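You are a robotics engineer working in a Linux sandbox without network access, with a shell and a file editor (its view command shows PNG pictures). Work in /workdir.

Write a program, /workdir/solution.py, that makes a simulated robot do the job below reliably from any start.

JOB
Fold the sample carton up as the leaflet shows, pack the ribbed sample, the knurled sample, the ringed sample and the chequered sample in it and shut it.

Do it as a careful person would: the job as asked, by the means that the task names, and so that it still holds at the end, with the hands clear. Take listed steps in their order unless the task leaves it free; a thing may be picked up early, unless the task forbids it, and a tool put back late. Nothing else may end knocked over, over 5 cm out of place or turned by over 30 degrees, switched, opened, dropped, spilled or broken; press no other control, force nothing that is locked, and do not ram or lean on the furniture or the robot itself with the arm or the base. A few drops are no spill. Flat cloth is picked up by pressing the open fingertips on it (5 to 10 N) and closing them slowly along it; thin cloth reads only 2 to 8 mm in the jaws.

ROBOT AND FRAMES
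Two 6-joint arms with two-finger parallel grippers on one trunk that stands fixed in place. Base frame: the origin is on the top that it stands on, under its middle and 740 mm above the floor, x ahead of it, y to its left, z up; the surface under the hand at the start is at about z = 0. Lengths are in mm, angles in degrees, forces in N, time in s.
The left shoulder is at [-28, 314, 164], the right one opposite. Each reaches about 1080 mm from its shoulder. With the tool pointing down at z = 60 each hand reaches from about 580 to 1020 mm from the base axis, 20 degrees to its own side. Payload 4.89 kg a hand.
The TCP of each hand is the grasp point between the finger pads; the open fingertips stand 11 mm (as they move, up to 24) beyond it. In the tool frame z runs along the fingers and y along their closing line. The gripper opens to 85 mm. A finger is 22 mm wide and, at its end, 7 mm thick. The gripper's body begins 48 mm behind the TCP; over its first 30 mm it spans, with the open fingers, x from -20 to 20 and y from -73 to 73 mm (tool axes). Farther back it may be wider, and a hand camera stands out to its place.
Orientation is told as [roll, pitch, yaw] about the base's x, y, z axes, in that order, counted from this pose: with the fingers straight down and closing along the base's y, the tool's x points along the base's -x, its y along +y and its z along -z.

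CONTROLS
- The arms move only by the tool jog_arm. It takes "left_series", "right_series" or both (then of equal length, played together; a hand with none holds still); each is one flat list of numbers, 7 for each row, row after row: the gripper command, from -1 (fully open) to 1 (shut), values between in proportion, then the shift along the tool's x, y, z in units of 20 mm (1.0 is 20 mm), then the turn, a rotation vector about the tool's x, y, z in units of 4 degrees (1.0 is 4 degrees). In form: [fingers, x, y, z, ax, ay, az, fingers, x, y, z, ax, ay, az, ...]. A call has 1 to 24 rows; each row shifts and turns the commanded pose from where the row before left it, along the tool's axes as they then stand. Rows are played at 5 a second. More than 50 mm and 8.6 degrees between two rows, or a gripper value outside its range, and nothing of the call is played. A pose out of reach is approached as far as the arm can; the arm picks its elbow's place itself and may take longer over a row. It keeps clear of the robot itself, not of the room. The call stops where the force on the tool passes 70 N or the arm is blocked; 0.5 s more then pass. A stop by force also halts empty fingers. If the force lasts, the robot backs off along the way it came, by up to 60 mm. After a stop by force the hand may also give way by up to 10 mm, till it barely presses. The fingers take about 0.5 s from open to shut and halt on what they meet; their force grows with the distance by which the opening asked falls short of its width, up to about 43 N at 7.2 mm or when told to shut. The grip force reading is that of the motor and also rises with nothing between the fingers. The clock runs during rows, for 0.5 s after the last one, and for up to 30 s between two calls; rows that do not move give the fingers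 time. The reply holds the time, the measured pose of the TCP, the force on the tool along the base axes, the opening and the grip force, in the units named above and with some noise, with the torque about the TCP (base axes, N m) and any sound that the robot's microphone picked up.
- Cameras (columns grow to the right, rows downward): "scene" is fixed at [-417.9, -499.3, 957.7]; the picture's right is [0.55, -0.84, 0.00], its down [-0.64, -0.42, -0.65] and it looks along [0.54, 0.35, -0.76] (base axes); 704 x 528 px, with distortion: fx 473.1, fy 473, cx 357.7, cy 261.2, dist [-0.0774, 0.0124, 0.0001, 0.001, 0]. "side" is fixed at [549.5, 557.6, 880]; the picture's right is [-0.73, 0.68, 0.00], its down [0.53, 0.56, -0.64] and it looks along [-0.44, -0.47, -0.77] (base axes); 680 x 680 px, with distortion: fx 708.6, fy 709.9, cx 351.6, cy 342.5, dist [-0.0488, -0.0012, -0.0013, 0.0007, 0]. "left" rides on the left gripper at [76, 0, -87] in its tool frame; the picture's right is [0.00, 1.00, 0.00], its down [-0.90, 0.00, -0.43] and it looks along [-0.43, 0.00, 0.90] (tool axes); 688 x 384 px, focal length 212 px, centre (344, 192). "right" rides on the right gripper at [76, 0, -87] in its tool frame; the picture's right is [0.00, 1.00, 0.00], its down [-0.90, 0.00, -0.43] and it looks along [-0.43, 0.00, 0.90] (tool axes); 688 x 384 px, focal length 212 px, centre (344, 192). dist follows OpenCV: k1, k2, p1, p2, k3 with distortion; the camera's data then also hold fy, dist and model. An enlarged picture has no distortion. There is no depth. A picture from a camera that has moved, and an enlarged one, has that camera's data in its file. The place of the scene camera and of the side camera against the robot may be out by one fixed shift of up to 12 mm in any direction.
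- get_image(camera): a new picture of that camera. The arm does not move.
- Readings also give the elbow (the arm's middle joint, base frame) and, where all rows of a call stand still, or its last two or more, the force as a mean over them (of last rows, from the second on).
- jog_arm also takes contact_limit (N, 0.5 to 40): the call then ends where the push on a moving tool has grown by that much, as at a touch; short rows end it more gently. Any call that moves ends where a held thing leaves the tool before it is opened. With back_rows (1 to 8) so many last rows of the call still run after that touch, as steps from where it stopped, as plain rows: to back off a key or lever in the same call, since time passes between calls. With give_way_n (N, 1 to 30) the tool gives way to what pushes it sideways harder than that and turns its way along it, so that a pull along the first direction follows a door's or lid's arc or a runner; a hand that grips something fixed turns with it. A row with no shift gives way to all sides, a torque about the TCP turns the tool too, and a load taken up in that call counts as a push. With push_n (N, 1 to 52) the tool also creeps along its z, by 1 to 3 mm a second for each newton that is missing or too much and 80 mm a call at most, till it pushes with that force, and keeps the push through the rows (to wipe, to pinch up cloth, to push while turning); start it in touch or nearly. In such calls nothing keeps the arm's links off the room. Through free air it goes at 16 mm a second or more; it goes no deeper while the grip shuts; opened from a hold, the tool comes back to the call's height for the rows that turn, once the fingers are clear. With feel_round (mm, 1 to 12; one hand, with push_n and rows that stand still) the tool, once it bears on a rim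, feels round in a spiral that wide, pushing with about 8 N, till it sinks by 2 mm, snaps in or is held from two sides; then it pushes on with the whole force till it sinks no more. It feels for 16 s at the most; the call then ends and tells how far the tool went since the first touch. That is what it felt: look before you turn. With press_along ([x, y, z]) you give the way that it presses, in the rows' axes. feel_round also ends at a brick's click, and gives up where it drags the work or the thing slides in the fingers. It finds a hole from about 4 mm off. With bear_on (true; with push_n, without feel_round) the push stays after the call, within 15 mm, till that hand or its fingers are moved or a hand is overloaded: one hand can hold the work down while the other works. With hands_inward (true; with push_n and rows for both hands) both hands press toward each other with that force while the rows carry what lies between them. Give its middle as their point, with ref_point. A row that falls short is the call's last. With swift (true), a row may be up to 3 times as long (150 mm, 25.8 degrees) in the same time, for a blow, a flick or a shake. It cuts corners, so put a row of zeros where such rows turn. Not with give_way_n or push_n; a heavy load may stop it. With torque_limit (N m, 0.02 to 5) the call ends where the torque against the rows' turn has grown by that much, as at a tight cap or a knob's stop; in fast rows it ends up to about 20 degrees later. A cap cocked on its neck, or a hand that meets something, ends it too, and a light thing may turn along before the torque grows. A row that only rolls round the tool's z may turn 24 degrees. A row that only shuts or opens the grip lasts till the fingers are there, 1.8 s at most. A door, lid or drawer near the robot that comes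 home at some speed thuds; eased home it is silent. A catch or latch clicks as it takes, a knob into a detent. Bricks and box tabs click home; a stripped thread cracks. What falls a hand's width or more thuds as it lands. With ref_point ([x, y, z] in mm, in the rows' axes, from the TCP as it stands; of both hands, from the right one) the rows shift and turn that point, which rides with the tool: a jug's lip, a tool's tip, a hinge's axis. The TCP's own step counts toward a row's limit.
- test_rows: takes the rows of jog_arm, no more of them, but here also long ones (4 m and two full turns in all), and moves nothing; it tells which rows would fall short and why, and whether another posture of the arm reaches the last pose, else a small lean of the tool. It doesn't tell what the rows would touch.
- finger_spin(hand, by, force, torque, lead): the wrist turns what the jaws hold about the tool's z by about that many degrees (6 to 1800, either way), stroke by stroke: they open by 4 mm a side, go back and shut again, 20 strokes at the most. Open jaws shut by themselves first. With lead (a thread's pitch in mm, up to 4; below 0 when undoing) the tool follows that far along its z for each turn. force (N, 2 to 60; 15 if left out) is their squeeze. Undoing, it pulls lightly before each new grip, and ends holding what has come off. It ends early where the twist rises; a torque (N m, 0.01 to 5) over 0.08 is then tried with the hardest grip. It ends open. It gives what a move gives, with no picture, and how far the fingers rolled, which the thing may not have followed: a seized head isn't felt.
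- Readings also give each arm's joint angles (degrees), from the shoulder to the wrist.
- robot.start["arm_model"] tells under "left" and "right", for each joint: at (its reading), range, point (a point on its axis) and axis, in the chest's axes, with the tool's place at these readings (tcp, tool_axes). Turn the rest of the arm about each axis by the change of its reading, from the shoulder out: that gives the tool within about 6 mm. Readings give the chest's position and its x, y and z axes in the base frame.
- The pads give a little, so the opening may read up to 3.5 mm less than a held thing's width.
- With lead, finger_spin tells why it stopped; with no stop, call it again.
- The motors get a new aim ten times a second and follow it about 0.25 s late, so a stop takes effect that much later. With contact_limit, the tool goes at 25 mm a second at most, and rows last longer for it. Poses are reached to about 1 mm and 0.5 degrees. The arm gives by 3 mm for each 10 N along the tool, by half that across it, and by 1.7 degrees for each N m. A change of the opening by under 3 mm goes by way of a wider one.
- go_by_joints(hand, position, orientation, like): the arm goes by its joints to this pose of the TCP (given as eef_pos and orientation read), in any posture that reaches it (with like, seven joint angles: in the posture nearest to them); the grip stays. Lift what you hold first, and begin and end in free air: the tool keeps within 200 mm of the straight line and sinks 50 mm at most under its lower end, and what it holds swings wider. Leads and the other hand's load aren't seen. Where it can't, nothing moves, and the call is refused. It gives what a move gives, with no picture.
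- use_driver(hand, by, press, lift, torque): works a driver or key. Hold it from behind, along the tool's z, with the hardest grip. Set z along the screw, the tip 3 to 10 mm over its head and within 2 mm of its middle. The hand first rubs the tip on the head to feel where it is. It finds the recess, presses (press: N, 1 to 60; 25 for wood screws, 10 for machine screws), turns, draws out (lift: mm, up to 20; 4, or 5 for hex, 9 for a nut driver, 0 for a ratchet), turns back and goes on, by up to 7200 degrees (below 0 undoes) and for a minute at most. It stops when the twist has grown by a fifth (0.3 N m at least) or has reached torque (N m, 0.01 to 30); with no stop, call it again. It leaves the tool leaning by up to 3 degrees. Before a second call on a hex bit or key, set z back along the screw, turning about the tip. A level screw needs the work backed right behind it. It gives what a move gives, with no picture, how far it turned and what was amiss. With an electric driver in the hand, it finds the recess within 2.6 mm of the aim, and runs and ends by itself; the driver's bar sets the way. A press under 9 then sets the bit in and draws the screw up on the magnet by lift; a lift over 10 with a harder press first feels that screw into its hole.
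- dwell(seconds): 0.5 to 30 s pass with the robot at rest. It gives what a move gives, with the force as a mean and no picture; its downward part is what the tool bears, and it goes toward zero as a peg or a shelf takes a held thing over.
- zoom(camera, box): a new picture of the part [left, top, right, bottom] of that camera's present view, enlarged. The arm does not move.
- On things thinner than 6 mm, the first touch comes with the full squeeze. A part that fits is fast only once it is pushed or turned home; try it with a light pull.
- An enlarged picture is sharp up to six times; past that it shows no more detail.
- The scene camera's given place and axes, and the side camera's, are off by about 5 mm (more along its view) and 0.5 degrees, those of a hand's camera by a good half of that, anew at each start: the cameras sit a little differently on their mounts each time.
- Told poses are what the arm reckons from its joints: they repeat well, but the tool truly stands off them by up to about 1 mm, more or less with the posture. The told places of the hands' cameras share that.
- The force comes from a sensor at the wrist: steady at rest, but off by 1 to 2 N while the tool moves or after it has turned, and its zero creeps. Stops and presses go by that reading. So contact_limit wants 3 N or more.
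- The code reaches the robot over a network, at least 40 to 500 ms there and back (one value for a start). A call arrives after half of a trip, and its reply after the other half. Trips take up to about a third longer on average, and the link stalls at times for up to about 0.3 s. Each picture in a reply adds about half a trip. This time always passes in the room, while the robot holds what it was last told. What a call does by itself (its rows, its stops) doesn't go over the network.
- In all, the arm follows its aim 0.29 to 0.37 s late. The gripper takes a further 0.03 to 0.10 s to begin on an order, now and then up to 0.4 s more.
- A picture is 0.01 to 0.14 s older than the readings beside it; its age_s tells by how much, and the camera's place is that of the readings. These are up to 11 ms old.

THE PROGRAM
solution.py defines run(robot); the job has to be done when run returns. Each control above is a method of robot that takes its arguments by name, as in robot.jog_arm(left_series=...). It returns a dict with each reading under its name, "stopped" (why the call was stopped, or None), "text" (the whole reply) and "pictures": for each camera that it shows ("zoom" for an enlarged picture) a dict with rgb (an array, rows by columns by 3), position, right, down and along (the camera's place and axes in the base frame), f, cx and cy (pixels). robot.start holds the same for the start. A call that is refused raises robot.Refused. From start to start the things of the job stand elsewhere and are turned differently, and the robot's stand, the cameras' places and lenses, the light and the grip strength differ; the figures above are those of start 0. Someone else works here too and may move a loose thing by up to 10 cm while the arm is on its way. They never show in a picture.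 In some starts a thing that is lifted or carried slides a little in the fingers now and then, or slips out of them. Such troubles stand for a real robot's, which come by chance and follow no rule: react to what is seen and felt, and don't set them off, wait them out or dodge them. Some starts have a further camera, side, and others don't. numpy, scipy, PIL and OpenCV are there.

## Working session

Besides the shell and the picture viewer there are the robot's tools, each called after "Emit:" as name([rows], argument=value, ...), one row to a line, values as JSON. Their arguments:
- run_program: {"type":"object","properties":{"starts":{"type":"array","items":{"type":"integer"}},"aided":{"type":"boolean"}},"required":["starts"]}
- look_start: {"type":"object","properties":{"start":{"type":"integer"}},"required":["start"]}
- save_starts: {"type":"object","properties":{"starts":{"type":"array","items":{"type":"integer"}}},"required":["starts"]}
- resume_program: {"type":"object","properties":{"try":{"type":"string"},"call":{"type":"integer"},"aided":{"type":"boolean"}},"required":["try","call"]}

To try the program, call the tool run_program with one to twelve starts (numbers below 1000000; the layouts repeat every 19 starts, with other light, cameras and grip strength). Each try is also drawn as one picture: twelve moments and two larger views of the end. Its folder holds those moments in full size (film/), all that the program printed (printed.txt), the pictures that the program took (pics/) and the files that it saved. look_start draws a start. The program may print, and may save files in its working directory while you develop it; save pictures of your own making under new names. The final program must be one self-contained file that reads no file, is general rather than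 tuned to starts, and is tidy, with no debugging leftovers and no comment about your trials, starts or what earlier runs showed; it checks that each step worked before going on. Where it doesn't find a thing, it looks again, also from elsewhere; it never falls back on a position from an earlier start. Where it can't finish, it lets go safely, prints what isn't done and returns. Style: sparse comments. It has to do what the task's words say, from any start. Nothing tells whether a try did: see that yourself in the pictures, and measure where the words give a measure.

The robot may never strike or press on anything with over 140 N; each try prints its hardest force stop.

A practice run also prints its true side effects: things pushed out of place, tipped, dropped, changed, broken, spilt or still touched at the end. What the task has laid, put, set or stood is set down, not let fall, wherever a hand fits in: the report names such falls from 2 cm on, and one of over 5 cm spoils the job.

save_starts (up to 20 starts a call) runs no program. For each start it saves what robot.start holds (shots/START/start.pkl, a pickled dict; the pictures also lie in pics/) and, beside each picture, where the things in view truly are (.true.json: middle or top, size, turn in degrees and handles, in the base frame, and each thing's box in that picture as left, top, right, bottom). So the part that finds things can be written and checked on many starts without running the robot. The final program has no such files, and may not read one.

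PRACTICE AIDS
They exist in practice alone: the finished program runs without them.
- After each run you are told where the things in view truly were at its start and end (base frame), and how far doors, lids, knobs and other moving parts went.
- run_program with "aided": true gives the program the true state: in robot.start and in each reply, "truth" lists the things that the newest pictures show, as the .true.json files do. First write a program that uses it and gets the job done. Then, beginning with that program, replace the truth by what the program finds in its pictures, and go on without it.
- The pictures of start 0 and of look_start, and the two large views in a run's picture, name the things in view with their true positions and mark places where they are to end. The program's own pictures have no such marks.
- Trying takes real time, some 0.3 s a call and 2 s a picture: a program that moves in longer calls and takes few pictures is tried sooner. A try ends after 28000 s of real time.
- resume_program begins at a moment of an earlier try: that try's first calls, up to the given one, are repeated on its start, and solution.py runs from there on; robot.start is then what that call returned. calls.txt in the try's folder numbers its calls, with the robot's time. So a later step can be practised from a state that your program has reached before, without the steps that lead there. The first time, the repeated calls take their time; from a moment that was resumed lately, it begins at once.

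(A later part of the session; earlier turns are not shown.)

```bash
cd /workdir && cat ops.py plan.py
```

```text
def pry_path(hinge, out, depth, R, over=0., top=52):
    """A shut finger bears on a flat panel's edge, takes it up by friction and lets it go."""
    arc = [(a, depth - over) for a in (0, 1, 3, 7, 12, *range(17, top, 7), top, top)] + [(top, depth + 8), (top * .6, depth + 16)]
    back = -tip_corner(R, -out - Z)
    return Path((hinge + (out * cs(a)[0] + Z * cs(a)[1]) * r + (out * cs(a)[1] - Z * cs(a)[0]) * 1.3 + back, R, 0.)
                for a, r in arc)


def fold_path(hinge, out, depth, R, top):
    """The finger gets under the raised edge and pushes the panel over to the angle top."""
    reach = depth - 12
    points = [out * (depth + 8) + Z * 2]
    for a in (18, 26, 34, 43, 53, 65, 78):
        points.append(out * (depth * cs(a)[0] + 1.5 * cs(a)[1]) + Z * np.clip(depth * cs(a)[1] - 13, 2, reach))
    for a in np.linspace(90, top, 8):
        points.append((out * cs(a)[0] + Z * cs(a)[1]) * reach + (out * cs(a)[1] - Z * cs(a)[0]) * 1.5)
    return Path((hinge + p - tip_corner(R, -out - Z), R, 0.) for p in points)


def ear_path(s, t, cam, lean, start):
    """The nearly shut fingers take an ear like a fork and turn it round its hinge."""
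    def step(a, w=4.5, z=27., aside=0.):
        d = Y * t * cs(a)[0] - X * s * cs(a)[1]
        tilt = lean @ d
        return V(s * (81.5 + aside), t * 83, z) + d * (50 - .35 * tilt), tool(d * cam, d, tilt), w
    return Path([step(start, 44, 62, 4), step(start, 44, 27, 4), step(start + 1, 20, 27, 2), step(start + 5)] +
                [step(a) for a in [*np.linspace(start + 5, 156, 21), *[156] * 8, *np.linspace(156, 94, 9)]] +
                [step(90, 30), step(90, 30), step(90, 30, 65)])


def front_edge(u):
    return 47.2 if abs(u) < 12 else 50.2


def stand_path(u, R):
    """The finger's side takes up the lifted edge of the three front panels, which bend at their foot."""
    chord = 59 + front_edge(u)
    arc = [(0, chord + 8, 0)] + [(a, chord - np.interp(a, [0, 18], [2, 3]), 4) for a in (3, 4, 6, 9, 12, 16, 20, 25, 30, 35, 40, 46, 52, 58, 58, 58)]
    arc += [(50, chord, 8), (35, chord + 6, 12), (25, chord + 16, 12)]
    return Path((V(u, 86.5 + r * cs(a)[0], max(1.5, r * cs(a)[1] - sink)) - tip_corner(R, -Y - Z), R, 0.) for a, r, sink in arc)


def roll_path(u, R):
    """A finger rolls the raised front panels over the ears; the two fingers then close on the double wall."""
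    way = lambda a: Y * cs(a)[0] + Z * cs(a)[1]
    steps = [(165 + front_edge(u), 2, 0), (161 + front_edge(u), 2, 0)]
    for b in (32, 39, 46, 53, 60, 70, 80, *range(90, 163, 8), 163, 164, 165, 166, 167, 168, *range(176, 217, 8)):
        foot, top = np.interp(b, [32, 122], [16, 90]), np.interp(b, [32, 122, 162, 192], [4, 12, 52, 80])
        r = np.interp(b, [90, 114, 162, 164, 168, 216], [front_edge(u), 18, 18, 37, 32, 30])
        _, v, z = V(0, 86.5, 1.5) + way(foot) * 51.5 + way(foot + top) * 7.5 + way(b) * r + way(b - 90) * 1.5
        w = np.interp(b, [164, 168], [0, 50])
        steps.append((v + np.interp(b, [90, 130], [12.5, 6.5]) + w / 2, max(2, z - np.interp(b, [90, 114], [19, 0])), w))
    steps += [(83, z, w) for z, w in ((31, 48), (27, 46), (23, 44), (20, 40), (19, 30), (19, 18), *[(19, 8.5)] * 4)]
    return Path((V(u, v, z - tip_corner(R, -Z)[2]), R, w) for v, z, w in steps)


def on_lid(p, back, lid, flap=0.):
    """Where a point of the flat blank beyond the back crease gets to with the creases at these angles."""
    for v, a in ((-300.5, flap), (-137.5, lid), (-86.5, back)):
        p = V(0, v, 1.5) + rv(-X, a) @ (p - V(0, v, 1.5))
    return p


def lift_path(s, cam, first, last):
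    """A pinch on a wing, which pivots between the pads, swings the lid and the back wall up."""
    def step(a, lean, w=0., off=0.):
        R = tool(Y * cam, Y, lean)
        return on_lid(V(s * 74, -240, 34), min(a, 90), max(0, a - 90)) + R[:, 2] * (9 - off), R, w
    up = [step(a, first + (last - first) * a / 92) for a in np.linspace(0, 92, 20)]
    back = [step(92 - a, last - a) for a in (0, 0, 7, 14, 21, 28, 35)]
    return Path([step(0, first, 30, 40), step(0, first, 30), *[step(0, first)] * 3, *up, *back,
                 *[step(57, last - 35, 30)] * 3, step(57, last - 35, 30, 45)])


def lid_pose(u, R, lid):
    """One open finger bears on the lid; the other comes to stand behind the back wall."""
    ahead = R[:, 1] * np.sign(R[1, 1])
    r = np.interp(lid, [0, 30, 68, 90], [141, 70, 69, 64])
    return pose(on_lid(V(u, -137.5 - r, 0), 90, lid) - ahead * np.interp(lid, [0, 15, 55, 68, 90], [45, 41.5, 41.5, 39, 35])
                - tip_corner(R * (1, 0, 1), Y - Z), R, 70.)


def shut_path(u, R, back):
    ahead = R[:, 1] * np.sign(R[1, 1])
    behind = Path((on_lid(V(u, -300.5, 0), a, 0) + R[:, 2] * 22 - ahead * 47.5, R, 70.) for a in np.linspace(back - 9, 88, 10))
    return sum((lid_pose(u, R, a) for a in range(0, 57, 4)), behind)


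def tuck_pose(u, R, lid, flap):
    return pose(on_lid(V(u, -322, 0), 90, lid, flap) - tip_corner(R, -Y - Z), R)


BASE_SPOTS = [(u, v, 3) for u in (-45, 0, 45) for v in (-62, -30, 0, 30, 62)]
LID_SPOTS = [(u, v, 3) for u in (-40, 0, 40) for v in (-160, -200, -240, -275)]
WALL_SPOTS = [(u, 84, 54.5) for u in (-55, -28, 0, 28, 55)]


def flat_spots(shape):
    front = [(u, v, 3) for u in (-50, 0, 50) for v in (115, 172)]
    return BASE_SPOTS + LID_SPOTS + ([] if 'inner' in shape.raised else front)


def panel_task(shape, name, depth, top, along, spots):
    _, crease, out, _ = PANELS[name]
    edge, ways = abs(np.cross(Z, out)), []
    for x in along:
        hinge = V(*crease, 1.5) + edge * x
        near = [s for s in spots if abs(V(*s) @ edge - x) <= 75]
        for cam in (1, -1):
            for tilt in (0, 15, -15, 30, -30):
                R = tool(out * cam, edge, tilt)
                path = pry_path(hinge, out, depth, R)[0].shifted(out * 8 + Z * 4) + fold_path(hinge, out, depth, R, top)
                ways.append(dict(cost=abs(tilt), path=path, spots=near, args=(hinge, out, depth, R), top=top))
    return Task(name, ways, [shape] + [shape.but({name: a}) for a in (12, 50, 90, 120, top)])


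def side_task(shape, name):
    return panel_task(shape, name, 50, 153, (0, 30, -30, 60, -60), BASE_SPOTS)


def wing_task(shape, name):
    return panel_task(shape, name, 43, 158, (-232, -208, -256), LID_SPOTS)


def flap_task(shape, name):
    return panel_task(shape, name, 43, 102, (0, 30, -30), LID_SPOTS)


def ear_task(shape, name):
    _, s, t = name
    leans = [V(x, y, 0) for x in (0, 15, 30, -15) for y in (0, 15, -15, 30, -30)]
    ways = [dict(cost=np.linalg.norm(lean), path=ear_path(s, t, cam, lean, shape[name] + 3), spots=flat_spots(shape))
            for cam in (1, -1) for lean in leans]
    return Task(name, ways, [shape] + [shape.but({name: a, ('side', s): 88}) for a in (45, 90, 125, 156)])


def stand_task(shape, name):
    ways = [dict(cost=10 * (u == 0), path=stand_path(u, R)[0].shifted(Z * 2.7) + stand_path(u, R), args=(u, R),
                 spots=[s for s in BASE_SPOTS if abs(s[0] - u) < 50])
            for u in (0, 42, -42) for R in (tool(Y), tool(-Y))]
    return Task(name, ways, [shape.but({'front': a, 'top': b, 'inner': b}) for a, b in ((0, 0), (0, 3), (10, 12), (25, 12), (50, 10))])


def roll_task(shape, name):
    presses = [pose(V(u, 82.5, 64) - tip_corner(R, -Z), R) for u in (0, 28, -28, 52, -52) for R, tilt in HOLDS if tilt < 40]
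    ways = [dict(cost=abs(tilt), path=roll_path(u, R), spots=[s for s in BASE_SPOTS if s[1] <= 0], stay=roll_path(u, R)[-1])
            for u in (0, 42, -42) for cam in (1, -1) for tilt in (0, 15, -15, 30, -30) for R in [tool(X * cam, X, tilt)]]
    shapes = [shape.but({'front': a, 'top': b, 'inner': c}) for a, b, c in ((15, 0, 0), (45, 10, 10), (90, 15, 15), (90, 70, 20))]
    return Task(name, ways, shapes, presses)


def lift_task(shape, name):
    ways = [dict(cost=abs(first) + abs(last - 40), path=lift_path(s, cam, first, last), spots=BASE_SPOTS + WALL_SPOTS)
            for s in (1, -1) for cam in (1, -1) for first in (0, -15, 15, 30) for last in (40, 48)]
    return Task(name, ways, [shape.but({'back': a}) for a in (0, 20, 45, 70, 90)])


def shut_task(shape, name):
    leans = (0, 15, -15, 30, -30)
    tucks = [(u, rv(Y, aside) @ tool(Y * cam, Y, ahead)) for u in (0, 25, -25) for cam in (1, -1) for ahead in (12, 25) for aside in leans]
    then = [tuck_pose(u, R, 68, 25).shifted(Y * 38 + Z * 8) + tuck_pose(u, R, 68, 53) + tuck_pose(u, R, 79, 102) for u, R in tucks]
    ways = [dict(cost=abs(aside), path=shut_path(u, R, min(50, shape['back'])), spots=WALL_SPOTS, args=(u, R), stay=lid_pose(u, R, 68) + lid_pose(u, R, 90))
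            for u in (0, 25, -25) for cam in (1, -1) for aside in leans[:3] for R in [rv(Y, aside) @ tool(X * cam, -Y, 28)]]
    shapes = [shape.but({'back': a, 'lid': b, 'flap': 38}) for a, b in ((shape['back'], 0), (70, 0), (90, 0), (90, 25), (90, 35), (90, 43), (90, 50), (90, 57))]
    return Task(name, ways, shapes, then, tucks)


SLOTS = [(V(9, -45, 3), X), (V(43, 7, 3), Y), (V(-43, -11, 3), Y), (V(-9, 41, 3), X)]


def sample_pose(foot, across, tilt):
    """The fingers shut on a sample that stands at foot, closing along across."""
    cam = np.cross(across, Z)
    R = tool(cam, cam, tilt)
    return pose(foot + Z * (3.5 - tip_corner(R, -Z)[2]) - cam * tilt / 7, R, 46.)


POSTS = ((0, 0, 47, 4, 75), (0, 0, 80, 70, 150), (-25, 0, 55, 150, 400), (60, 420, 84, 4, 400), (60, -420, 84, 4, 400))
HOLDS = [(tool(level(cam), level(way), tilt), tilt) for tilt in (0, 15, 30, 42) for way in range(0, 360 if tilt else 1, 45)
         for cam in range(0, 360, 90)]
BEHIND_TIPS = [i for i in range(18) if i not in (0, 5)]


class Holds:
    """The ways a shut finger can press on the given spots without meeting a raised panel."""

    def __init__(self, spots, shapes):
        holds = [(V(*s) - Z * tip_corner(R, -Z)[2], R, 0., k, tilt) for k, s in enumerate(spots) for R, tilt in HOLDS
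                 if tilt < 40 or s[2] > 3]
        hands = Path(x[:3] for x in holds).arm('left').hand
        free = np.min([s.gap(hands[:, BEHIND_TIPS]) - 6 for s in shapes] + [s.gap(hands + (0, 0, 8, 0)) for s in shapes], 0) > 4
        holds = [x for x, ok in zip(holds, free) if ok]
        self.spots, self.poses, self.balls = spots, Path(x[:3] for x in holds), hands[free]
        self.spot, self.tilt = np.array([x[3:] for x in holds]).T


class Task:
    """One fold: the paths that would do it, the spots that hold the carton meanwhile, the shapes it goes through."""

    def __init__(self, name, ways, shapes, then=(), then_args=()):
        self.name, self.shapes, self.then, self.then_args = name, shapes, then, then_args
        self.then_keys = then and joined(then)
        self.ways = sorted(ways, key=lambda w: w['cost'])
        for k, w in enumerate(self.ways):
            w.update(keys=w['path'].dense(60, 25).few(12), name=(name, k))
        self.keys = joined(w['keys'] for w in self.ways)
        self.cuts = np.cumsum([0] + [len(w['keys']) for w in self.ways])
        self.holds = Holds(sorted({s for w in self.ways for s in w['spots']}), shapes)

    def partners(self, way):
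        """The holds that suit a way and keep clear of its hand."""
        if 'partners' not in way:
            i = np.flatnonzero(np.isin(self.holds.spot, [self.holds.spots.index(s) for s in way['spots']]))
            for hand in way['keys'].arm('left').hand:
                i = i[gap(self.holds.balls[i], hand) > 3]
            way['partners'] = i
        return way['partners']


class Packing:
    """The grips on a sample that stands at (x, y, yaw, z), and the poses that set it into the free slots."""

    def __init__(self, name, at, shape, slots):
        self.name, self.at, self.shapes = name, at, [shape]
        tilts = 0, 15, -15, 30, -30
        self.grips = joined(sample_pose(Z * at[3], level(90 * k), tilt) for tilt in tilts for k in range(4))
        self.puts = joined(sample_pose(p, across * s, tilt) for tilt in tilts for p, across in slots for s in (1, -1))
        grip_tilt, put_tilt = np.repeat(tilts, 4), np.repeat(tilts, 2 * len(slots))
        self.pairs = (grip_tilt[:, None] == put_tilt) & (shape.gap(self.puts.opened(54).arm('left').hand) > 0)
        self.cost = abs(put_tilt) / 2 + np.arange(len(put_tilt)) // 2 % len(slots) * 3
        self.picks = {}


def pinches(shape):
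    """The ways the open fingers can straddle a raised wall to take the carton along."""
    walls = [(X * s * 82.5, Y) for s in (1, -1) if shape['side', s] > 70]
    walls += [(Y * 83, X)] * (shape['inner'] > 80 and shape['front'] > 80)
    grips = Path((p + along * d + Z * 28, tool(along * cam, along, tilt), 36.)
                 for p, along in walls for d in (0, 32, -32) for cam in (1, -1) for tilt in (0, 15, -15, 30, -30))
    return grips[shape.gap(grips.arm('left').hand) > 0]


class Planner(Cell):
    """Chooses where the carton is to lie for a fold, which hand folds and how the other holds it down."""

    def __init__(self, robot):
        super().__init__(robot)
        self.tried, self.samples, self.setbacks = Counter(), {}, 0

    def carton_room(self, shape, at):
        """How far the carton, at each of these places, keeps off the things and posts around it."""
        at = np.reshape(at, (-1, 3))
        xy = (shape.rim[:, 0] + 1j * shape.rim[:, 1]) * np.exp(1j * np.radians(at[:, 2:])) + at[:, :1] + 1j * at[:, 1:2]
        z = shape.rim[:, 2]
        balls = np.stack([xy.real, xy.imag, z + 0 * xy.real, 0 * xy.real], -1).astype(np.float32)
        d = [block_gap(balls, b) for b in self.blocks] + [at[:, 0] - 5, 450 - xy.imag.max(1)]
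        d += [abs(xy[:, (z > low) & (z < high)] - x - 1j * y).min(1, initial=999) - r for x, y, r, low, high in POSTS]
        return np.min(d, 0)

    def slides(self, a, b):
        n = 2 + int(max(np.hypot(*(b - a)[:2]) / 10, abs(b - a)[2] / 2))
        room = self.carton_room(self.shape, np.linspace(a, b, n))
        return room.min() >= min(7, room[0] - .5)

    def places(self, margin, fine):
        """The places that the carton can be slid to, nearest first, and the place before each on its way."""
        cell = V(20, 20, 7.5) / fine
        steps = np.mgrid[-17 * fine:17 * fine + 1, -19 * fine:19 * fine + 1, -20 * fine:20 * fine + 1].reshape(3, -1).T
        steps = steps[(steps[:, 2] == 0) | bool(self.shape.raised)]
        steps = steps[np.linalg.norm(steps, axis=1).argsort()]
        grid = self.place + steps * cell
        keep = ((grid > (10, -40, -110)) & (grid < (340, 340, 60))).all(1) | ~steps.any(1)
        grid, steps = grid[keep], steps[keep]
        room = np.concatenate([self.carton_room(self.shape, g) for g in np.array_split(grid, 20)])
        keep = room >= np.minimum(margin, room[0] - .5 + np.linalg.norm(steps * cell, axis=1) / 12)
        grid, steps = grid[keep], steps[keep]
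        a, b = cKDTree(steps).query_pairs(1.8, output_type='ndarray').T
        cost = np.linalg.norm((grid[a] - grid[b]) * (1, 1, 1.5), axis=1)
        far, before = dijkstra(csr_matrix((cost, (a, b)), (len(grid),) * 2), False, 0, True)
        order = far.argsort()[:np.isfinite(far).sum()]
        return grid, order[steps[order, 2] % 2 == 0], before

    def fit(self, task, at, need, cross):
        """The cheapest pair of way and hold with that much room, at one place of the carton."""
        found = []
        for W, H in (('left', 'right'), ('right', 'left')):
            A = task.keys.placed(at).arm(W)
            room = np.minimum.reduceat(self.free(A), task.cuts[:-1])
            B = None
            for k in np.flatnonzero(room >= need):
                way, rows = task.ways[k], slice(task.cuts[k], task.cuts[k + 1])
                if abs(np.diff(A.q[rows], axis=0)).max() > 120 or self.tried[way['name'], W] > 1:
                    continue
                if task.then and self.follow(task, way, W, at)[0] < need:
                    continue
                if B is None:
                    B = task.holds.poses.placed(at).arm(H)
                    held = np.min([self.free(B), gap(B.end, B.root) - 34, B.hand[:, 0, 0] + 53], 0)
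                    cost = abs(B.q - PARK[H].arm(H).q).max(1) / 8 + task.holds.tilt / 3
                i = task.partners(way)
                crossed = (B.hand[:, -4, 1] - A.hand[rows, -4, 1].mean()) * SIDE[W]
                i = i[(held[i] >= need) & (crossed[i] < cross)]
                r = np.minimum(held[i], room[k])
                for balls in A.all[rows]:
                    r = np.minimum(r, gap(B.all[i], balls))
                    i, r = i[r >= need], r[r >= need]
                if len(i):
                    c = cost[i] + way['cost'] - 1.5 * np.minimum(r, 25) + abs(A.q[rows][0] - PARK[W].arm(W).q).max() / 8
                    c += np.clip(crossed[i] + 60, 0, 250) / 3 + 40 * self.tried[way['name'], W]
                    j = c.argmin()
                    found.append((c[j], task, W, way, task.holds.poses[i[j]], r[j]))
                    if sum(f[2] == W for f in found) >= 4:
                        break
        for f in sorted(found, key=lambda f: f[0])[:3]:
            if self.reachable({f[2]: f[3]['path'][0].placed(at), OTHER[f[2]]: f[4].placed(at)}):
                return f

    def fit_sample(self, task, at, need, _):
        """The cheapest hand, grip and slot with that much room, at one place of the carton."""
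        found = []
        for h in SIDE:
            rest = PARK[OTHER[h]].arm(OTHER[h]).all
            picks, puts = task.grips.opened(64).placed(task.at), task.puts.opened(54).placed(at)
            if h not in task.picks:
                A = picks.arm(h)
                close = np.min([self.shape.gap(to_carton(self.place, A.end))] + [block_gap(A.hand, b) for b in self.sample_blocks(task.name)], 0)
                task.picks[h] = A.q, np.minimum(np.minimum(self.free(A, self.blocks[:1]), gap(A.all, rest)), 15 + 2 * close - 99 * (close < 0))
            (q, room), B = task.picks[h], puts.arm(h)
            room = np.minimum(room[:, None], np.minimum(self.free(B), gap(B.all, rest)))
            cost = task.cost - 2 * np.minimum(room, 25) + abs(q[:, None] - B.q).max(2) / 12
            found += [(cost[i, j] + 30 * self.tried[task.name, h, i], h, i, j) for i, j in np.argwhere(task.pairs & (room >= need))]
        for cost, h, i, j in sorted(found)[:4]:
            a, b = task.grips[i].placed(task.at).shifted(Z * 62), task.puts[j].placed(at).shifted(Z * 75)
            if min(self.best_route(h, a, b, PARK[OTHER[h]], at, True)[0], self.best_route(h, PARK[h], a, PARK[OTHER[h]], at)[0]) > 4:
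                return cost, task, h, i, j

    def sample_blocks(self, but):
        return [(x, y, yaw, 23, 23, z + 18, 0) for name, (x, y, yaw, z) in self.samples.items() if name != but]

    def follow(self, task, way, W, at):
        """The best second part of a task for the hand that held the carton, and its room."""
        H = OTHER[W]
        B, stay = task.then_keys.placed(at).arm(H), way['stay'].placed(at).arm(W).all
        room = np.min([self.free(B)] + [gap(B.all, balls) for balls in stay], 0).reshape(len(task.then), -1).min(1)
        turn = abs(B.q - self.at[H].arm(H).q).max(1).reshape(len(task.then), -1)[:, 0]
        upright = task.then_keys.R[:, 2, 2].reshape(len(task.then), -1)[:, 0] ** 2
        return room.max(), (turn / 20 - np.minimum(room, 22) - 15 * upright).argsort()

    def reachable(self, goals):
        return any(all(self.best_route(h, PARK[h], goals[h], other)[0] > 6 for h, other in ((a, PARK[b]), (b, goals[a])))
                   for a, b in (('left', 'right'), ('right', 'left')))

    def plan(self, tasks, fit, moves):
        """The nearest place of the carton at which one of the tasks can be done, and the way there."""
        more, maps = 6 * min(2, self.setbacks), {(2, 0): (self.place[None], [0], None)}
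        for need, cross, most, kind in ((max(2, 8 + more - 3 * moves), 60 + 50 * moves, 1, (2, 0)), (14 + more, 40, 260, (9, 1)),
                                        (8, 60, 600, (9, 1)), (4, 140, 600, (9, 1)), (4, 500, 2500, (1, 2)), (0, 500, 1200, (1, 1))):
            grid, order, before = maps[kind] = maps.get(kind) or self.places(*kind)
            fits = np.array([np.min([self.carton_room(s, grid[order]) for s in t.shapes], 0) > kind[0] + 1 for t in tasks])
            for k in np.flatnonzero(fits.any(0))[:most]:
                found = [f for f in (fit(t, grid[order[k]], need, cross) for t, ok in zip(tasks, fits[:, k]) if ok) if f]
                if found:
                    way = [order[k]]
                    while way[0]:
                        way.insert(0, before[way[0]])
                    return min(found, key=lambda f: f[0])[1:], grid[way]
        raise Failed('the arms cannot get at the %s' % (tasks[0].name,))

    def straighten(self, way):
        """The same way of the carton in few legs and even steps."""
        out, i = [way[0]], 0
        while i < len(way) - 1:
            j = max(j for j in range(i + 1, len(way)) if j == i + 1 or self.slides(way[i], way[j]))
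            n = 1 + int(max(np.hypot(*(way[j] - way[i])[:2]) / 14, abs(way[j] - way[i])[2] / 3))
            out += list(np.linspace(way[i], way[j], n + 1)[1:])
            i = j
        return out

    def grip_for(self, way):
        """The hand and grip that take the carton farthest along its way, and how far."""
        grips = pinches(self.shape) if self.shape.raised else Holds(BASE_SPOTS, [self.shape]).poses
        found = []
        for h in SIDE:
            arms = [grips.placed(at).arm(h) for at in way]
            parked = PARK[OTHER[h]].arm(OTHER[h]).all
            room = np.array([np.minimum(self.free(A), gap(A.all, parked)) for A in arms])
            smooth = abs(np.diff([A.q for A in [arms[0]] + arms], axis=0)).max(2) < 40
            good = np.cumprod((room > 6) & smooth, 0)
            cost = -99 * good.sum(0) - np.minimum(np.where(good, room, 99).min(0), 25) - 60 * grips.R[:, 2, 2] ** 2
            cost += abs(arms[0].q - self.at[h].arm(h).q).max(1) / 10
            if not self.shape.raised:
                cost += np.linalg.norm(grips.tip[:, :2], axis=1) / 2
            found += [(cost[i], h, grips[i], good[:, i].sum()) for i in cost.argsort()[:6]]
        for _, h, grip, n in sorted(found, key=lambda f: f[0]):
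            if n > 1 and self.best_route(h, PARK[h], grip.placed(self.place), PARK[OTHER[h]])[0] > 4:
                return h, grip, n
        raise Failed('no hand can move the carton')
```

```bash
cd /workdir && cat see.py job.py aid.py dbg.py
```

```text
# Pictures

EYE = V(76, 0, -87)
LENS = np.array([[0, 1, 0], [-.903, 0, -.43], [-.43, 0, .903]])
SAMPLES = 'ribbed', 'knurled', 'ringed', 'chequered'


def view_pose(eye, cam):
    """The shut hand with its camera at eye, looking down past the fingers."""
    R = tool(level(cam), -level(cam), 10)
    return pose(eye + R @ (Z * 24 - EYE), R)


def behind_balls(eye, points, balls):
    c = balls[:, :3] - eye
    miss = dot(c, c) - balls[:, 3] ** 2
    far = np.linalg.norm(points - eye, axis=1)[:, None]
    t = (points - eye) / far @ c.T
    return ((miss > 0) & (miss < t * t) & (t > 0) & (t < far)).any(1)


class View:
    def __init__(self, h, picture, balls):
        self.hand, self.picture, self.balls = h, picture, balls


class Eyes(Planner):
    """Keeps up with where things are."""

    def picture(self, h, points=None):
        """A picture from a hand, enlarged round the points if any are given."""
        balls = np.vstack([self.read(k).arm(k).all[0] for k in SIDE] + [MAST])
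        if points is None:
            return View(h, self.robot.get_image(camera=h)['pictures'][h], balls)
        whole, at = self.robot.start['pictures'][h], self.read(h)
        p = (points - at.tcp[0] - at.R[0] @ EYE) @ at.R[0] @ LENS.T
        size = V(*whole['rgb'].shape[1::-1])
        p = np.clip(p[:, :2] / p[:, 2:] * whole['f'] + (whole['cx'], whole['cy']), 0, size)
        half = size / 2 * min(1, ((np.ptp(p, axis=0) + 44) / size).max())
        middle = np.clip((p.min(0) + p.max(0)) / 2, half, size - half)
        box = np.rint(np.r_[middle - half, middle + half]).astype(int).tolist()
        return View(h, self.robot.zoom(camera=h, box=box)['pictures']['zoom'], balls)

    def viewpoints(self, points, yaw, hands=SIDE, turns=(0, 180)):
        """Poses from which a hand sees most of the points, the best first."""
        middle, found = (points.min(0) + points.max(0)) / 2 * (1, 1, 0), []
        shifts = [V(x, y, z) for z in (0, 70) for x, y in ((0, 0), (50, 0), (-50, 0), (0, 70), (0, -70), (100, 0))]
        options = [(d, turn + off, np.linalg.norm(d) / 5 + abs(off) / 2) for d in shifts for turn in turns for off in (0, 22, -22, 45, -45)]
        poses = joined(view_pose(middle + Z * 330 + d, yaw + turn) for d, turn, _ in options)
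        for h in hands:
            A, room = poses.arm(h), self.room(h, poses, PARK[OTHER[h]], self.place)
            travel = abs(A.q - self.at[h].arm(h).q).max(1)
            for i in np.flatnonzero(room > 14):
                eye = poses.tcp[i] + poses.R[i] @ EYE
                p = (points - eye) @ poses.R[i] @ LENS.T
                seen = (abs(p[:, :2] / p[:, 2:]) < (1.5, .85)).all(1) & ~behind_balls(eye, points, np.vstack([A.all[i], MAST]))
                found.append((options[i][2] + travel[i] / 10 - min(room[i], 35) / 2 - 300 * seen.mean(), h, poses[i]))
        return [f[1:] for f in sorted(found, key=lambda f: f[0])]

    def view(self, points, viewpoints):
        """Goes to the first of the viewpoints that can be got to and takes a picture of the points."""
        for h, goal in viewpoints[:6]:
            try:
                self.arrange({h: goal, OTHER[h]: PARK[OTHER[h]]})
                return self.picture(h, points)
            except Failed as why:
                self.retreat()
        raise Failed('no hand gets to a place to look from')

    def overview(self, shift=0 * Z):
        views = []
        for x, high in ((420, 600), (150, 520)):
            self.arrange({h: view_pose(V(x, 230 * s - 30, high) + shift, 180) for h, s in SIDE.items()})
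            views += [self.picture(h) for h in SIDE]
        return views

    def survey(self):
        self.blocks = [(500, 0, 0, 250, 600, 280, 0)]
        self.must({h: at.shifted(Z * max(0, 345 - at.tip[0, 2])) for h, at in self.at.items()})
        self.take_stock(self.overview())
        rim, views = to_base(self.place, self.shape.rim), []
        for h in SIDE:
            for turns in ((0,), (90, 270), (180,)):
                viewpoints = self.viewpoints(rim, self.place[2], [h], turns)
                with suppress(Failed):
                    views.append(self.view(rim, viewpoints))
        self.calibrate(views)

    def look(self, creases=()):
        """Looks down on the carton and measures its place and the given creases."""
        rim = to_base(self.place, self.shape.rim)
        self.measure(self.view(rim, self.viewpoints(rim, self.place[2])), creases)


class Job(Eyes):
    def approach(self, goals):
        """Brings the hands over their goals, and down if the carton is still where it was seen."""
        self.arrange({**PARK, **{h: g.shifted(Z * 62) for h, g in goals.items()}})
        self.confirm([self.picture(h) for h in goals])
        self.lower(goals)

    def moved_to(self, place):
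        """Notes the carton's new place and that of the samples in it."""
        for name, (x, y, yaw, z) in self.samples.items():
            p = to_carton(self.place, V(x, y, z))
            if abs(p[:2]).max() < 80:
                self.samples[name] = V(*to_base(place, p)[:2], yaw + place[2] - self.place[2], z)
        self.place = place

    def carry(self, way):
        """Slides the carton over the table: by a wall if one stands, else under a pressing finger."""
        way = self.straighten(way)
        h, grip, n = self.grip_for(way)
        if self.shape.raised:
            held = pose(grip.tip[0], grip.R[0], 7.5 if abs(grip.tip[0, 1] - 83) < 1 else 0)
            self.approach({h: grip.placed(self.place)})
            self.must({h: held[[0, 0, 0]].placed(self.place)})
            if not 1 < self.width(h) - held.w[0] < 6:
                raise Failed('the wall is not between the fingers')
        else:
            grip, held = grip.shifted(Z * 3), grip.shifted(-Z * 6)
            self.approach({h: grip.placed(self.place)})
            self.must({h: held[[0, 0]].placed(self.place)}, step=1.2)
        self.must({h: joined(held.placed(at) for at in [*way[:n], way[n - 1]])})
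        self.moved_to(way[n - 1])
        self.must({h: (grip[[0, 0]] + grip.shifted(Z * 50)).placed(self.place)})

    def position(self, tasks, fit):
        """Moves the carton till one of the tasks can be done; tells how."""
        for moves in range(8):
            how, route = self.plan(tasks, fit, moves)
            if len(route) == 1:
                return how
            self.carry(route)
            self.look()
        raise Failed('the carton cannot be brought into reach')

    def prepare(self, tasks):
        """Places the carton, holds it down and brings the other hand to the start of one of the tasks."""
        task, W, way, hold, _ = self.position(tasks, self.fit)
        self.tried[way['name'], W] += 1
        path, hold = way['path'].placed(self.place), hold.placed(self.place)
        self.approach({W: path[0], OTHER[W]: hold.shifted(Z * 2.5)})
        if 'fall short' in self.robot.test_rows(**{W + '_series': path.few(20).rows()})['text']:
            raise Failed('the fold is out of reach')
        self.hold(OTHER[W], 40 if hold.tip[0, 2] < 30 else 20)
        return task, W, way

    def ahead(self, d):
        return rv(Z, self.place[2]) @ d

    def fold_panel(self, task, W, way):
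        out, args = self.ahead(PANELS[task.name][2]), way['args']
        fold = fold_path(*args, way['top']).placed(self.place)
        if self.shape[task.name] < 25:
            d, over = self.bear(W, pry_path(*args).placed(self.place)[0], out, 17)
            self.must({W: pry_path(*args, over).placed(self.place).shifted(d)})
            fold = fold.shifted(d)
        self.must({W: fold + fold[[-1, -1]]})
        # A crease that is held bent springs back less; the flap is to stay springy.
        self.dwell(.5 if task.name == 'flap' else 9)
        self.must({W: fold[[-3, -5, -7, -8, -9]] + fold[-9].shifted(out * 6 + Z * 50)})

    def fold_ear(self, task, W, way):
        self.must({W: way['path'][1:].placed(self.place)})

    def stand_front(self, task, W, way):
        u, R = way['args']
        args = V(u, 141.7, 1.5), Y, 3.8 + front_edge(u), R
        d, over = self.bear(W, pry_path(*args).placed(self.place)[0], self.ahead(Y), 16)
        stand = stand_path(u, R)
        self.must({W: (pry_path(*args, over, 45) + stand[0].shifted(Z * 3) + stand).placed(self.place).shifted(d)})

    def roll_front(self, task, W, way):
        """Rolls the front wall over the ears; the other hand then presses on its top till both tabs click home."""
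        H, roll = OTHER[W], way['path'].placed(self.place)
        self.clicks = 0
        self.must({W: roll[1:]})
        self.shape = self.shape.but(DOUBLE_WALL)
        self.release()
        press = task.then[self.follow(task, way, W, self.place)[1][0]].placed(self.place)
        self.arrange({H: press})
        idle, self.holder = self.force(H)[2], H
        for w in (8.5, 15, 5, 20):
            self.grip(W, w)
            for dz in range(9, 31, 3):
                if self.play({H: press.shifted(-Z * dz)[[0, 0]]}, step=1.5) or self.force(H)[2] - idle > 33:
                    break
            self.must({H: press.shifted(-Z * 5)})
            if self.clicks >= 2:
                break
        self.grip(W, 34)
        self.must({W: self.at[W].shifted(-self.at[W].R[0, :, 2] * 60)})
        if self.clicks < 2:
            self.must({H: press.shifted(self.ahead(Y * 1.5 - Z * 7))})
            self.hold(H, 25)
        if self.clicks < 2:
            raise Failed('the tabs do not click home')

    def raise_lid(self, task, W, way):
        path = way['path'].placed(self.place)
        self.must({W: path[1:5]}, step=20)
        if self.width(W) < 1:
            raise Failed('the wing is not between the fingers')
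        self.must({W: path[5:26]})
        self.dwell(8)
        self.must({W: path[26:]})

    def shut_lid(self, task, W, way):
        """One hand brings the lid down, wings inside; the other lets go of the front wall and tucks the flap in."""
        H = OTHER[W]
        lid = lambda *angles: joined(lid_pose(*way['args'], a) for a in angles).placed(self.place)
        self.must({W: way['path'][1:].placed(self.place)})
        self.release()
        self.shape = task.shapes[-1]
        k = self.follow(task, way, W, self.place)[1][0]
        tuck = lambda angles: joined(tuck_pose(*task.then_args[k], a, f) for a, f in angles).placed(self.place)
        self.arrange({H: task.then[k][0].placed(self.place)})
        self.must({W: lid(58, 60, 62, 64, 66, 68, 68)})
        self.must({H: tuck([(68, 25)]).shifted(Z * 8) + tuck((68, f) for f in (25, 40, 50, 58, 66, 74, 74, 82, 90, 96, 102, 102))})
        down = 70, 72, 74, 76, 78, 79, 79
        self.must({W: lid(*down), H: tuck((a, 102) for a in down)})
        self.must({H: self.at[H].shifted(self.ahead(Y * 20 + Z * 6))}, step=7)
        self.must({W: lid(82, 85, 88, 90, 92, 92)})
        at = self.at[W]
        self.must({W: at.shifted(self.ahead(-Y * 6)) + at.shifted(-at.R[0, :, 2] * 70)}, step=10)

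    def recover(self, why):
        print('Trying again:', why)
        self.setbacks += 1
        self.retreat()

    def fold(self, creases, least, make_task, act, after):
        """Works at the creases till each is seen to stand at the least angle or more."""
        self.setbacks = 0
        for _ in range(4 + 2 * len(creases)):
            todo = [name for name in creases if self.shape[name] < least]
            if not todo:
                return
            try:
                task, W, way = self.prepare([make_task(self.shape, name) for name in todo])
                act(task, W, way)
                self.release()
                self.shape, self.setbacks = self.shape.but(after(task.name)), 0
            except Failed as why:
                self.recover(why)
            self.look([*{name for crease in creases for name in after(crease)}])
        if any(self.shape[name] < least for name in creases):
            raise Failed('the card does not stay folded')

    def slot_of(self, name):
        u, v, z = to_carton(self.place, self.samples[name][[0, 1, 3]])
        return next((k for k, (p, _) in enumerate(SLOTS) if abs(p - (u, v, z)).max() < 9), None)

    def holding(self, h):
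        if not 40 < self.width(h) < 50:
            raise Failed('the sample is not between the fingers')

    def pack_sample(self, name):
        taken = [to_carton(self.place, V(*b[:2], 0)) for b in self.sample_blocks(name)]
        slots = [(p, across) for p, across in SLOTS if all(abs(p - t)[:2].max() > 45 for t in taken)]
        task, h, i, j = self.position([Packing(name, self.samples[name], self.shape, slots)], self.fit_sample)
        self.tried[name, h, i] += 1
        grip, put = task.grips[i], task.puts[j].placed(self.place)
        self.arrange({**PARK, h: grip.opened(64).placed(self.samples[name]).shifted(Z * 62)})
        self.spot_sample(self.picture(h), name)
        self.lower({h: grip.opened(64).placed(self.samples[name])})
        self.grip(h, 36)
        self.holding(h)
        self.loaded, put = h, put.opened(36)
        self.must({h: self.at[h].shifted(Z * 20)}, step=10, carrying=True)
        self.arrange({h: put.shifted(Z * 75)})
        self.holding(h)
        self.check_load(self.picture(h), name)
        self.must({h: put.shifted(Z * 30)}, step=22, carrying=True)
        self.set_down()

    def pack(self):
        for _ in range(12):
            todo = [name for name in SAMPLES if self.slot_of(name) is None]
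            if not todo:
                return
            try:
                self.pack_sample(todo[0])
            except Failed as why:
                self.recover(why)
            self.look()
            self.find_sample(todo[0])
        raise Failed('not all samples are in the carton')

    def steps(self):
        sides, wings = ([(name, s) for s in (1, -1)] for name in ('side', 'wing'))
        ears = [('ear', s, t) for s in (1, -1) for t in (1, -1)]
        side_up = lambda name: {name: 87, ('ear', name[1], 1): -13, ('ear', name[1], -1): -13}
        return {
            'find the carton and the samples': self.survey,
            'fold up the sides': lambda: self.fold(sides, 80, side_task, self.fold_panel, side_up),
            'turn in the ears': lambda: self.fold(ears, 68, ear_task, self.fold_ear, lambda name: {name: 83}),
            'raise the front wall': lambda: self.fold(['front'], 10, stand_task, self.stand_front, lambda _: {'front': 16, 'top': 7, 'inner': 7}),
            'roll the front wall over': lambda: self.fold(['front'], 82, roll_task, self.roll_front, lambda _: DOUBLE_WALL),
            'crease the flap': lambda: self.fold(['flap'], 42, flap_task, self.fold_panel, lambda name: {name: 53}),
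            'crease the wings': lambda: self.fold(wings, 86, wing_task, self.fold_panel, lambda name: {name: 93}),
            'raise the back wall': lambda: self.fold(['back'], 27, lift_task, self.raise_lid, lambda name: {name: 38, 'lid': 0}),
            'pack the samples': self.pack,
            'shut the lid': lambda: self.fold(['lid'], 85, shut_task, self.shut_lid, lambda _: {'back': 89, 'lid': 91, 'flap': 88})}


DOUBLE_WALL = {'front': 90, 'top': 90, 'inner': 90, **{('side', s): 90 for s in (1, -1)}, **{('ear', s, 1): 90 for s in (1, -1)}}


def run(robot):
    job = Job(robot)
    steps = job.steps()
    try:
        for title in list(steps):
            steps[title]()
            del steps[title]
    except (Failed, robot.Refused) as why:
        print('Not done: %s. Reason: %s.' % ('; '.join(steps), why))
        job.retreat()


def true_samples(b):
    for n in SAMPLES:
        t = b.robot.known.get(n + ' sample')
        if t:
            old = b.samples.get(n); yaw = t['yaw'] if old is None else old[2] + (t['yaw'] - old[2] + 45) % 90 - 45
            b.samples[n] = V(*t['centre'][:2], yaw, t['foot_top_z'][0])
def take_stock(b, views):
    b.place = pl(b.robot.start); b.blocks = min(LAYS, key=lambda l: np.abs(V(*l[0]) - b.place).sum())[1]; true_samples(b)
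    save(b, 'stock', views); log(b, 'stock', b.place)
def calibrate(b, views):
    save(b, 'calib', views); p = pl(b.robot.now)
    if p is not None and not DRY: b.place = p
    log(b, 'calibrated', len(views), b.place)
def measure(b, view, creases):
    save(b, 'look', [view], creases=creases)
    if DRY: return
    r = b.robot.now; p = pl(r); P = parts(r)
    log(b, 'look', view.hand[0], p, 'off', p - b.place, angles(r), 'Fmax %.0f' % b.robot.fmax); b.place = p; b.robot.fmax = 0
    b.shape = b.shape.but({k: P[n]['now'] for k, n in NAMES.items() if n in P and (k in creases or k in b.shape.folds)})
def confirm(b, views):
    save(b, 'hover', views); p = pl(b.robot.now)
    if not DRY and p is not None and abs(p - b.place).max() > 3: raise Failed('MOVED %s' % (p - b.place))
def spot_sample(b, view, name):
    save(b, 'spot', [view], name=name); old = b.samples[name]
    if not DRY: true_samples(b)
    if np.hypot(*(b.samples[name] - old)[:2]) > 12: raise Failed('SAMPLE MOVED %s' % (b.samples[name] - old))
def check_load(b, view, name):
    save(b, 'load', [view], name=name)
    if DRY: b.samples[name] = V(*b.at[view.hand].tip[0, :2], 0, 3)
def find_sample(b, name):
    if not DRY: true_samples(b)
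    log(b, '  samples', {n[:2]: to_carton(b.place, s[[0, 1, 3]]).round().tolist() for n, s in b.samples.items() if np.hypot(*(s[:2] - b.place[:2])) < 200})
for f in (take_stock, calibrate, measure, confirm, spot_sample, check_load, find_sample): setattr(Eyes, f.__name__, f)


import pickle, time
np.set_printoptions(precision=1, suppress=True, linewidth=200)
DRY = False
LAYS=[((20.0, 165.0, -15.0), [(410.0, 188.0, -100.0, 210.0, 96.5, 270.0, 146.0), (199.1, -230.9, -154.9, 158.0, 45.0, 25.0, 0.0)]), ((167.0, 182.0, -30.0), [(478.0, 69.0, -104.0, 210.0, 96.5, 270.0, 146.0), (289.3, -255.1, -168.1, 158.0, 45.0, 25.0, 0.0)]), ((72.0, 180.0, -24.0), [(449.0, 85.0, -80.0, 210.0, 96.5, 270.0, 146.0), (287.6, -299.3, 29.4, 158.0, 45.0, 25.0, 0.0)]), ((35.0, 168.0, 4.0), [(425.0, 103.0, -81.0, 210.0, 96.5, 270.0, 146.0), (133.3, -263.7, 170.4, 158.0, 45.0, 25.0, 0.0)]), ((41.0, 228.0, 17.0), [(454.0, 117.0, -88.0, 210.0, 96.5, 270.0, 146.0), (213.1, -295.5, -77.3, 158.0, 45.0, 25.0, 0.0)]), ((175.0, 230.0, -6.0), [(480.0, 76.0, -91.0, 210.0, 96.5, 270.0, 146.0), (166.0, -232.5, 148.5, 158.0, 45.0, 25.0, 0.0)]), ((210.0, 164.0, -1.0), [(453.0, 102.0, -86.0, 210.0, 96.5, 270.0, 146.0), (309.6, -293.2, 159.5, 158.0, 45.0, 25.0, 0.0)]), ((47.0, 225.0, -29.0), [(385.0, 34.0, -100.0, 210.0, 96.5, 270.0, 146.0), (130.7, -290.5, -8.8, 158.0, 45.0, 25.0, 0.0)]), ((89.0, 235.0, 25.0), [(400.0, 143.0, -83.0, 210.0, 96.5, 270.0, 146.0), (253.0, -264.9, 61.2, 158.0, 45.0, 25.0, 0.0)]), ((83.0, 182.0, -22.0), [(461.0, 125.0, -90.0, 210.0, 96.5, 270.0, 146.0), (298.6, -253.9, -164.5, 158.0, 45.0, 25.0, 0.0)]), ((80.0, 219.0, -2.0), [(443.0, 68.0, -72.0, 210.0, 96.5, 270.0, 146.0), (159.5, -274.2, 3.3, 158.0, 45.0, 25.0, 0.0)]), ((110.0, 233.0, -13.0), [(443.0, 93.0, -88.0, 210.0, 96.5, 270.0, 146.0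), (290.3, -269.0, -28.8, 158.0, 45.0, 25.0, 0.0)]), ((72.0, 182.0, -12.0), [(492.0, 83.0, -75.0, 210.0, 96.5, 270.0, 146.0), (282.5, -291.5, 168.9, 158.0, 45.0, 25.0, 0.0)]), ((37.0, 165.0, -8.0), [(390.0, 105.0, -97.0, 210.0, 96.5, 270.0, 146.0), (206.3, -242.9, -26.3, 158.0, 45.0, 25.0, 0.0)]), ((15.0, 216.0, -7.0), [(437.0, 119.0, -100.0, 210.0, 96.5, 270.0, 146.0), (152.0, -231.7, -171.7, 158.0, 45.0, 25.0, 0.0)]), ((171.0, 216.0, 12.0), [(426.0, 121.0, -77.0, 210.0, 96.5, 270.0, 146.0), (230.2, -247.8, -3.5, 158.0, 45.0, 25.0, 0.0)]), ((102.0, 204.0, 11.0), [(453.0, 14.0, -99.0, 210.0, 96.5, 270.0, 146.0), (116.5, -241.1, -177.5, 158.0, 45.0, 25.0, 0.0)]), ((66.0, 236.0, 34.0), [(465.0, 109.0, -91.0, 210.0, 96.5, 270.0, 146.0), (291.6, -219.8, -160.2, 158.0, 45.0, 25.0, 0.0)]), ((29.0, 201.0, 11.0), [(450.0, 109.0, -78.0, 210.0, 96.5, 270.0, 146.0), (150.3, -244.8, 164.5, 158.0, 45.0, 25.0, 0.0)])]
NAMES = {'front': 'front wall', 'top': 'wall top', 'inner': 'inner wall', 'back': 'back wall', 'lid': 'lid', 'flap': 'lid flap'}
for s, c in ((1, 'left'), (-1, 'right')):
    NAMES['side', s] = c + ' side'; NAMES['wing', s] = c + ' lid wing'; NAMES['ear', s, 1] = c + ' front ear'; NAMES['ear', s, -1] = c + ' back ear'
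def parts(r): return {t['name'].replace('sample carton ', ''): t for t in r.get('truth', [])}
def angles(r): return ' '.join('%s=%.0f' % (''.join(w[0] for w in k.split()) if k != 'lid' else k, t['now']) for k, t in sorted(parts(r).items()) if abs(t.get('now', 0)) > 2)
def pl(r):
    t = parts(r).get('sample carton')
    return t and V(*t['centre'][:2], t['yaw'] % 360 - 180)

import builtins
def print(*a):
    if DRY or str(a[0]).startswith('Not done'): builtins.print(*a)
    if not DRY:
        with open('log.txt', 'a') as f: builtins.print(*a, file=f)

class Spy:
    """wraps the robot: remembers the newest reply and all truth seen"""
    def __init__(s, robot): s.r = robot; s.start = robot.start; s.Refused = robot.Refused; s.now = robot.start; s.n = 0; s.known = parts(robot.start); s.fmax = 0
    def __getattr__(s, k):
        def f(**a):
            r = getattr(s.r, k)(**a); s.now = r; s.n += 1; s.known.update(parts(r))
            if r.get('stopped') and 'changed by' not in r['stopped']: print('   STOP', s.n, r['stopped'][:90])
            if r.get('heard') and not DRY: print('   heard', s.n, r['heard'])
            for h in SIDE:
                if h + '_wrist_force' in r and k == 'jog_arm' and h + '_series' in a and 'push_n' not in a: s.fmax = max(s.fmax, np.linalg.norm(r[h + '_wrist_force']))
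            return r
        return f

def log(b, *a):
    print('[%d t%.0f]' % (b.robot.n, b.last['time_s']), *a)
def wrap(cls, name, before=None, after=None):
    f = getattr(cls, name)
    def g(b, *a, **k):
        if before: before(b, *a, **k)
        t = time.process_time(); r = f(b, *a, **k); b.cpu = time.process_time() - t
        if after: after(b, r, *a, **k)
        return r
    setattr(cls, name, g)
def keep(b, v, *a):
    v.truth = b.robot.now.get('truth'); v.n = b.robot.n; v.at = {h: tuple(b.read(h))[0] for h in SIDE}
def save(b, kind, views, **more):
    if DRY: return
    pickle.dump(dict(kind=kind, place=b.place, folds=b.shape.folds, samples=dict(b.samples), blocks=b.blocks, known=b.robot.known, more=more,
                     views=[dict(hand=v.hand, balls=v.balls, truth=v.truth, at=v.at, n=v.n, picture={k: v.picture[k] for k in ('rgb', 'position', 'right', 'down', 'along', 'f', 'cx', 'cy')}) for v in views]),
                open('d%03d_%s.pkl' % (b.robot.n, kind), 'wb'))
wrap(Eyes, 'picture', after=keep)
wrap(Planner, 'plan', after=lambda b, r, *a: log(b, 'plan', r[0][0].name, r[0][1], r[1][-1], 'cost %.0f room %.0f' % (r[0][2]['cost'], r[0][4]) if len(r[0]) == 5 else r[0][0].grips.R[r[0][2], :, 2], 'legs %d cpu %.0f' % (len(r[1]), b.cpu)))
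wrap(Cell, 'bear', after=lambda b, r, *a: log(b, '  bear', to_carton((0, 0, b.place[2]), r[0]), '%.0f N' % (r[1] * 4)))
_play = Hands.play
def play(b, paths, **k):
    r = _play(b, paths, **k)
    if r and 'fell short' in r and k.get('step') != 12:
        print('   SHORT', b.robot.n, r, {h: b.read(h).arm(h).q[0].round(1).tolist() for h in SIDE}, [l[60:170] for l in b.last['text'].split('\n') if 'out of reach' in l])
    return r
Hands.play = play
def traced(name, keys):
    f = getattr(Job, name)
    def g(b, *a):
        b.trace = keys.split()
        if not DRY: print('  >', name, a[1] if len(a) > 1 else a[0], {h: (to_carton(b.place, p.tip[0]).round().tolist(), (rv(Z, -b.place[2]) @ p.R[0, :, 2]).round(1).tolist()) for h, p in b.at.items()})
        try: return f(b, *a)
        finally: b.trace = None
    setattr(Job, name, g)
for n, k in (('roll_front', 'fw wt iw'), ('raise_lid', 'bw lid'), ('shut_lid', 'bw lid lf llw rlw'), ('pack_sample', '')): traced(n, k)
def after_play(b, r, paths, **k):
    if getattr(b, 'trace', None) is None or DRY: return
    a = ' '.join(x for x in angles(b.last).split() if x.split('=')[0] in b.trace); p = pl(b.last)
    print('    ~', b.robot.n, *['%s %s F%s w%.1f' % (h[0], to_carton(b.place, b.read(h).tip[0]).round().astype(int).tolist(), (rv(Z, -b.place[2]) @ b.force(h)).round().astype(int).tolist(), b.width(h)) for h in SIDE if h in paths or h == b.holder],
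          '' if p is None or abs(p - b.place).max() < 2 else 'MOVED %s' % to_carton((0, 0, b.place[2]), p - b.place).round(), a, (r or '')[:50])
wrap(Hands, 'play', after=after_play)
_run = run
def run(robot):
    r = Spy(robot)
    try: _run(r)
    except Exception:
        import traceback; print('Not done', traceback.format_exc()[-700:])
    print('END', r.n, angles({'truth': list(r.known.values())}))
```

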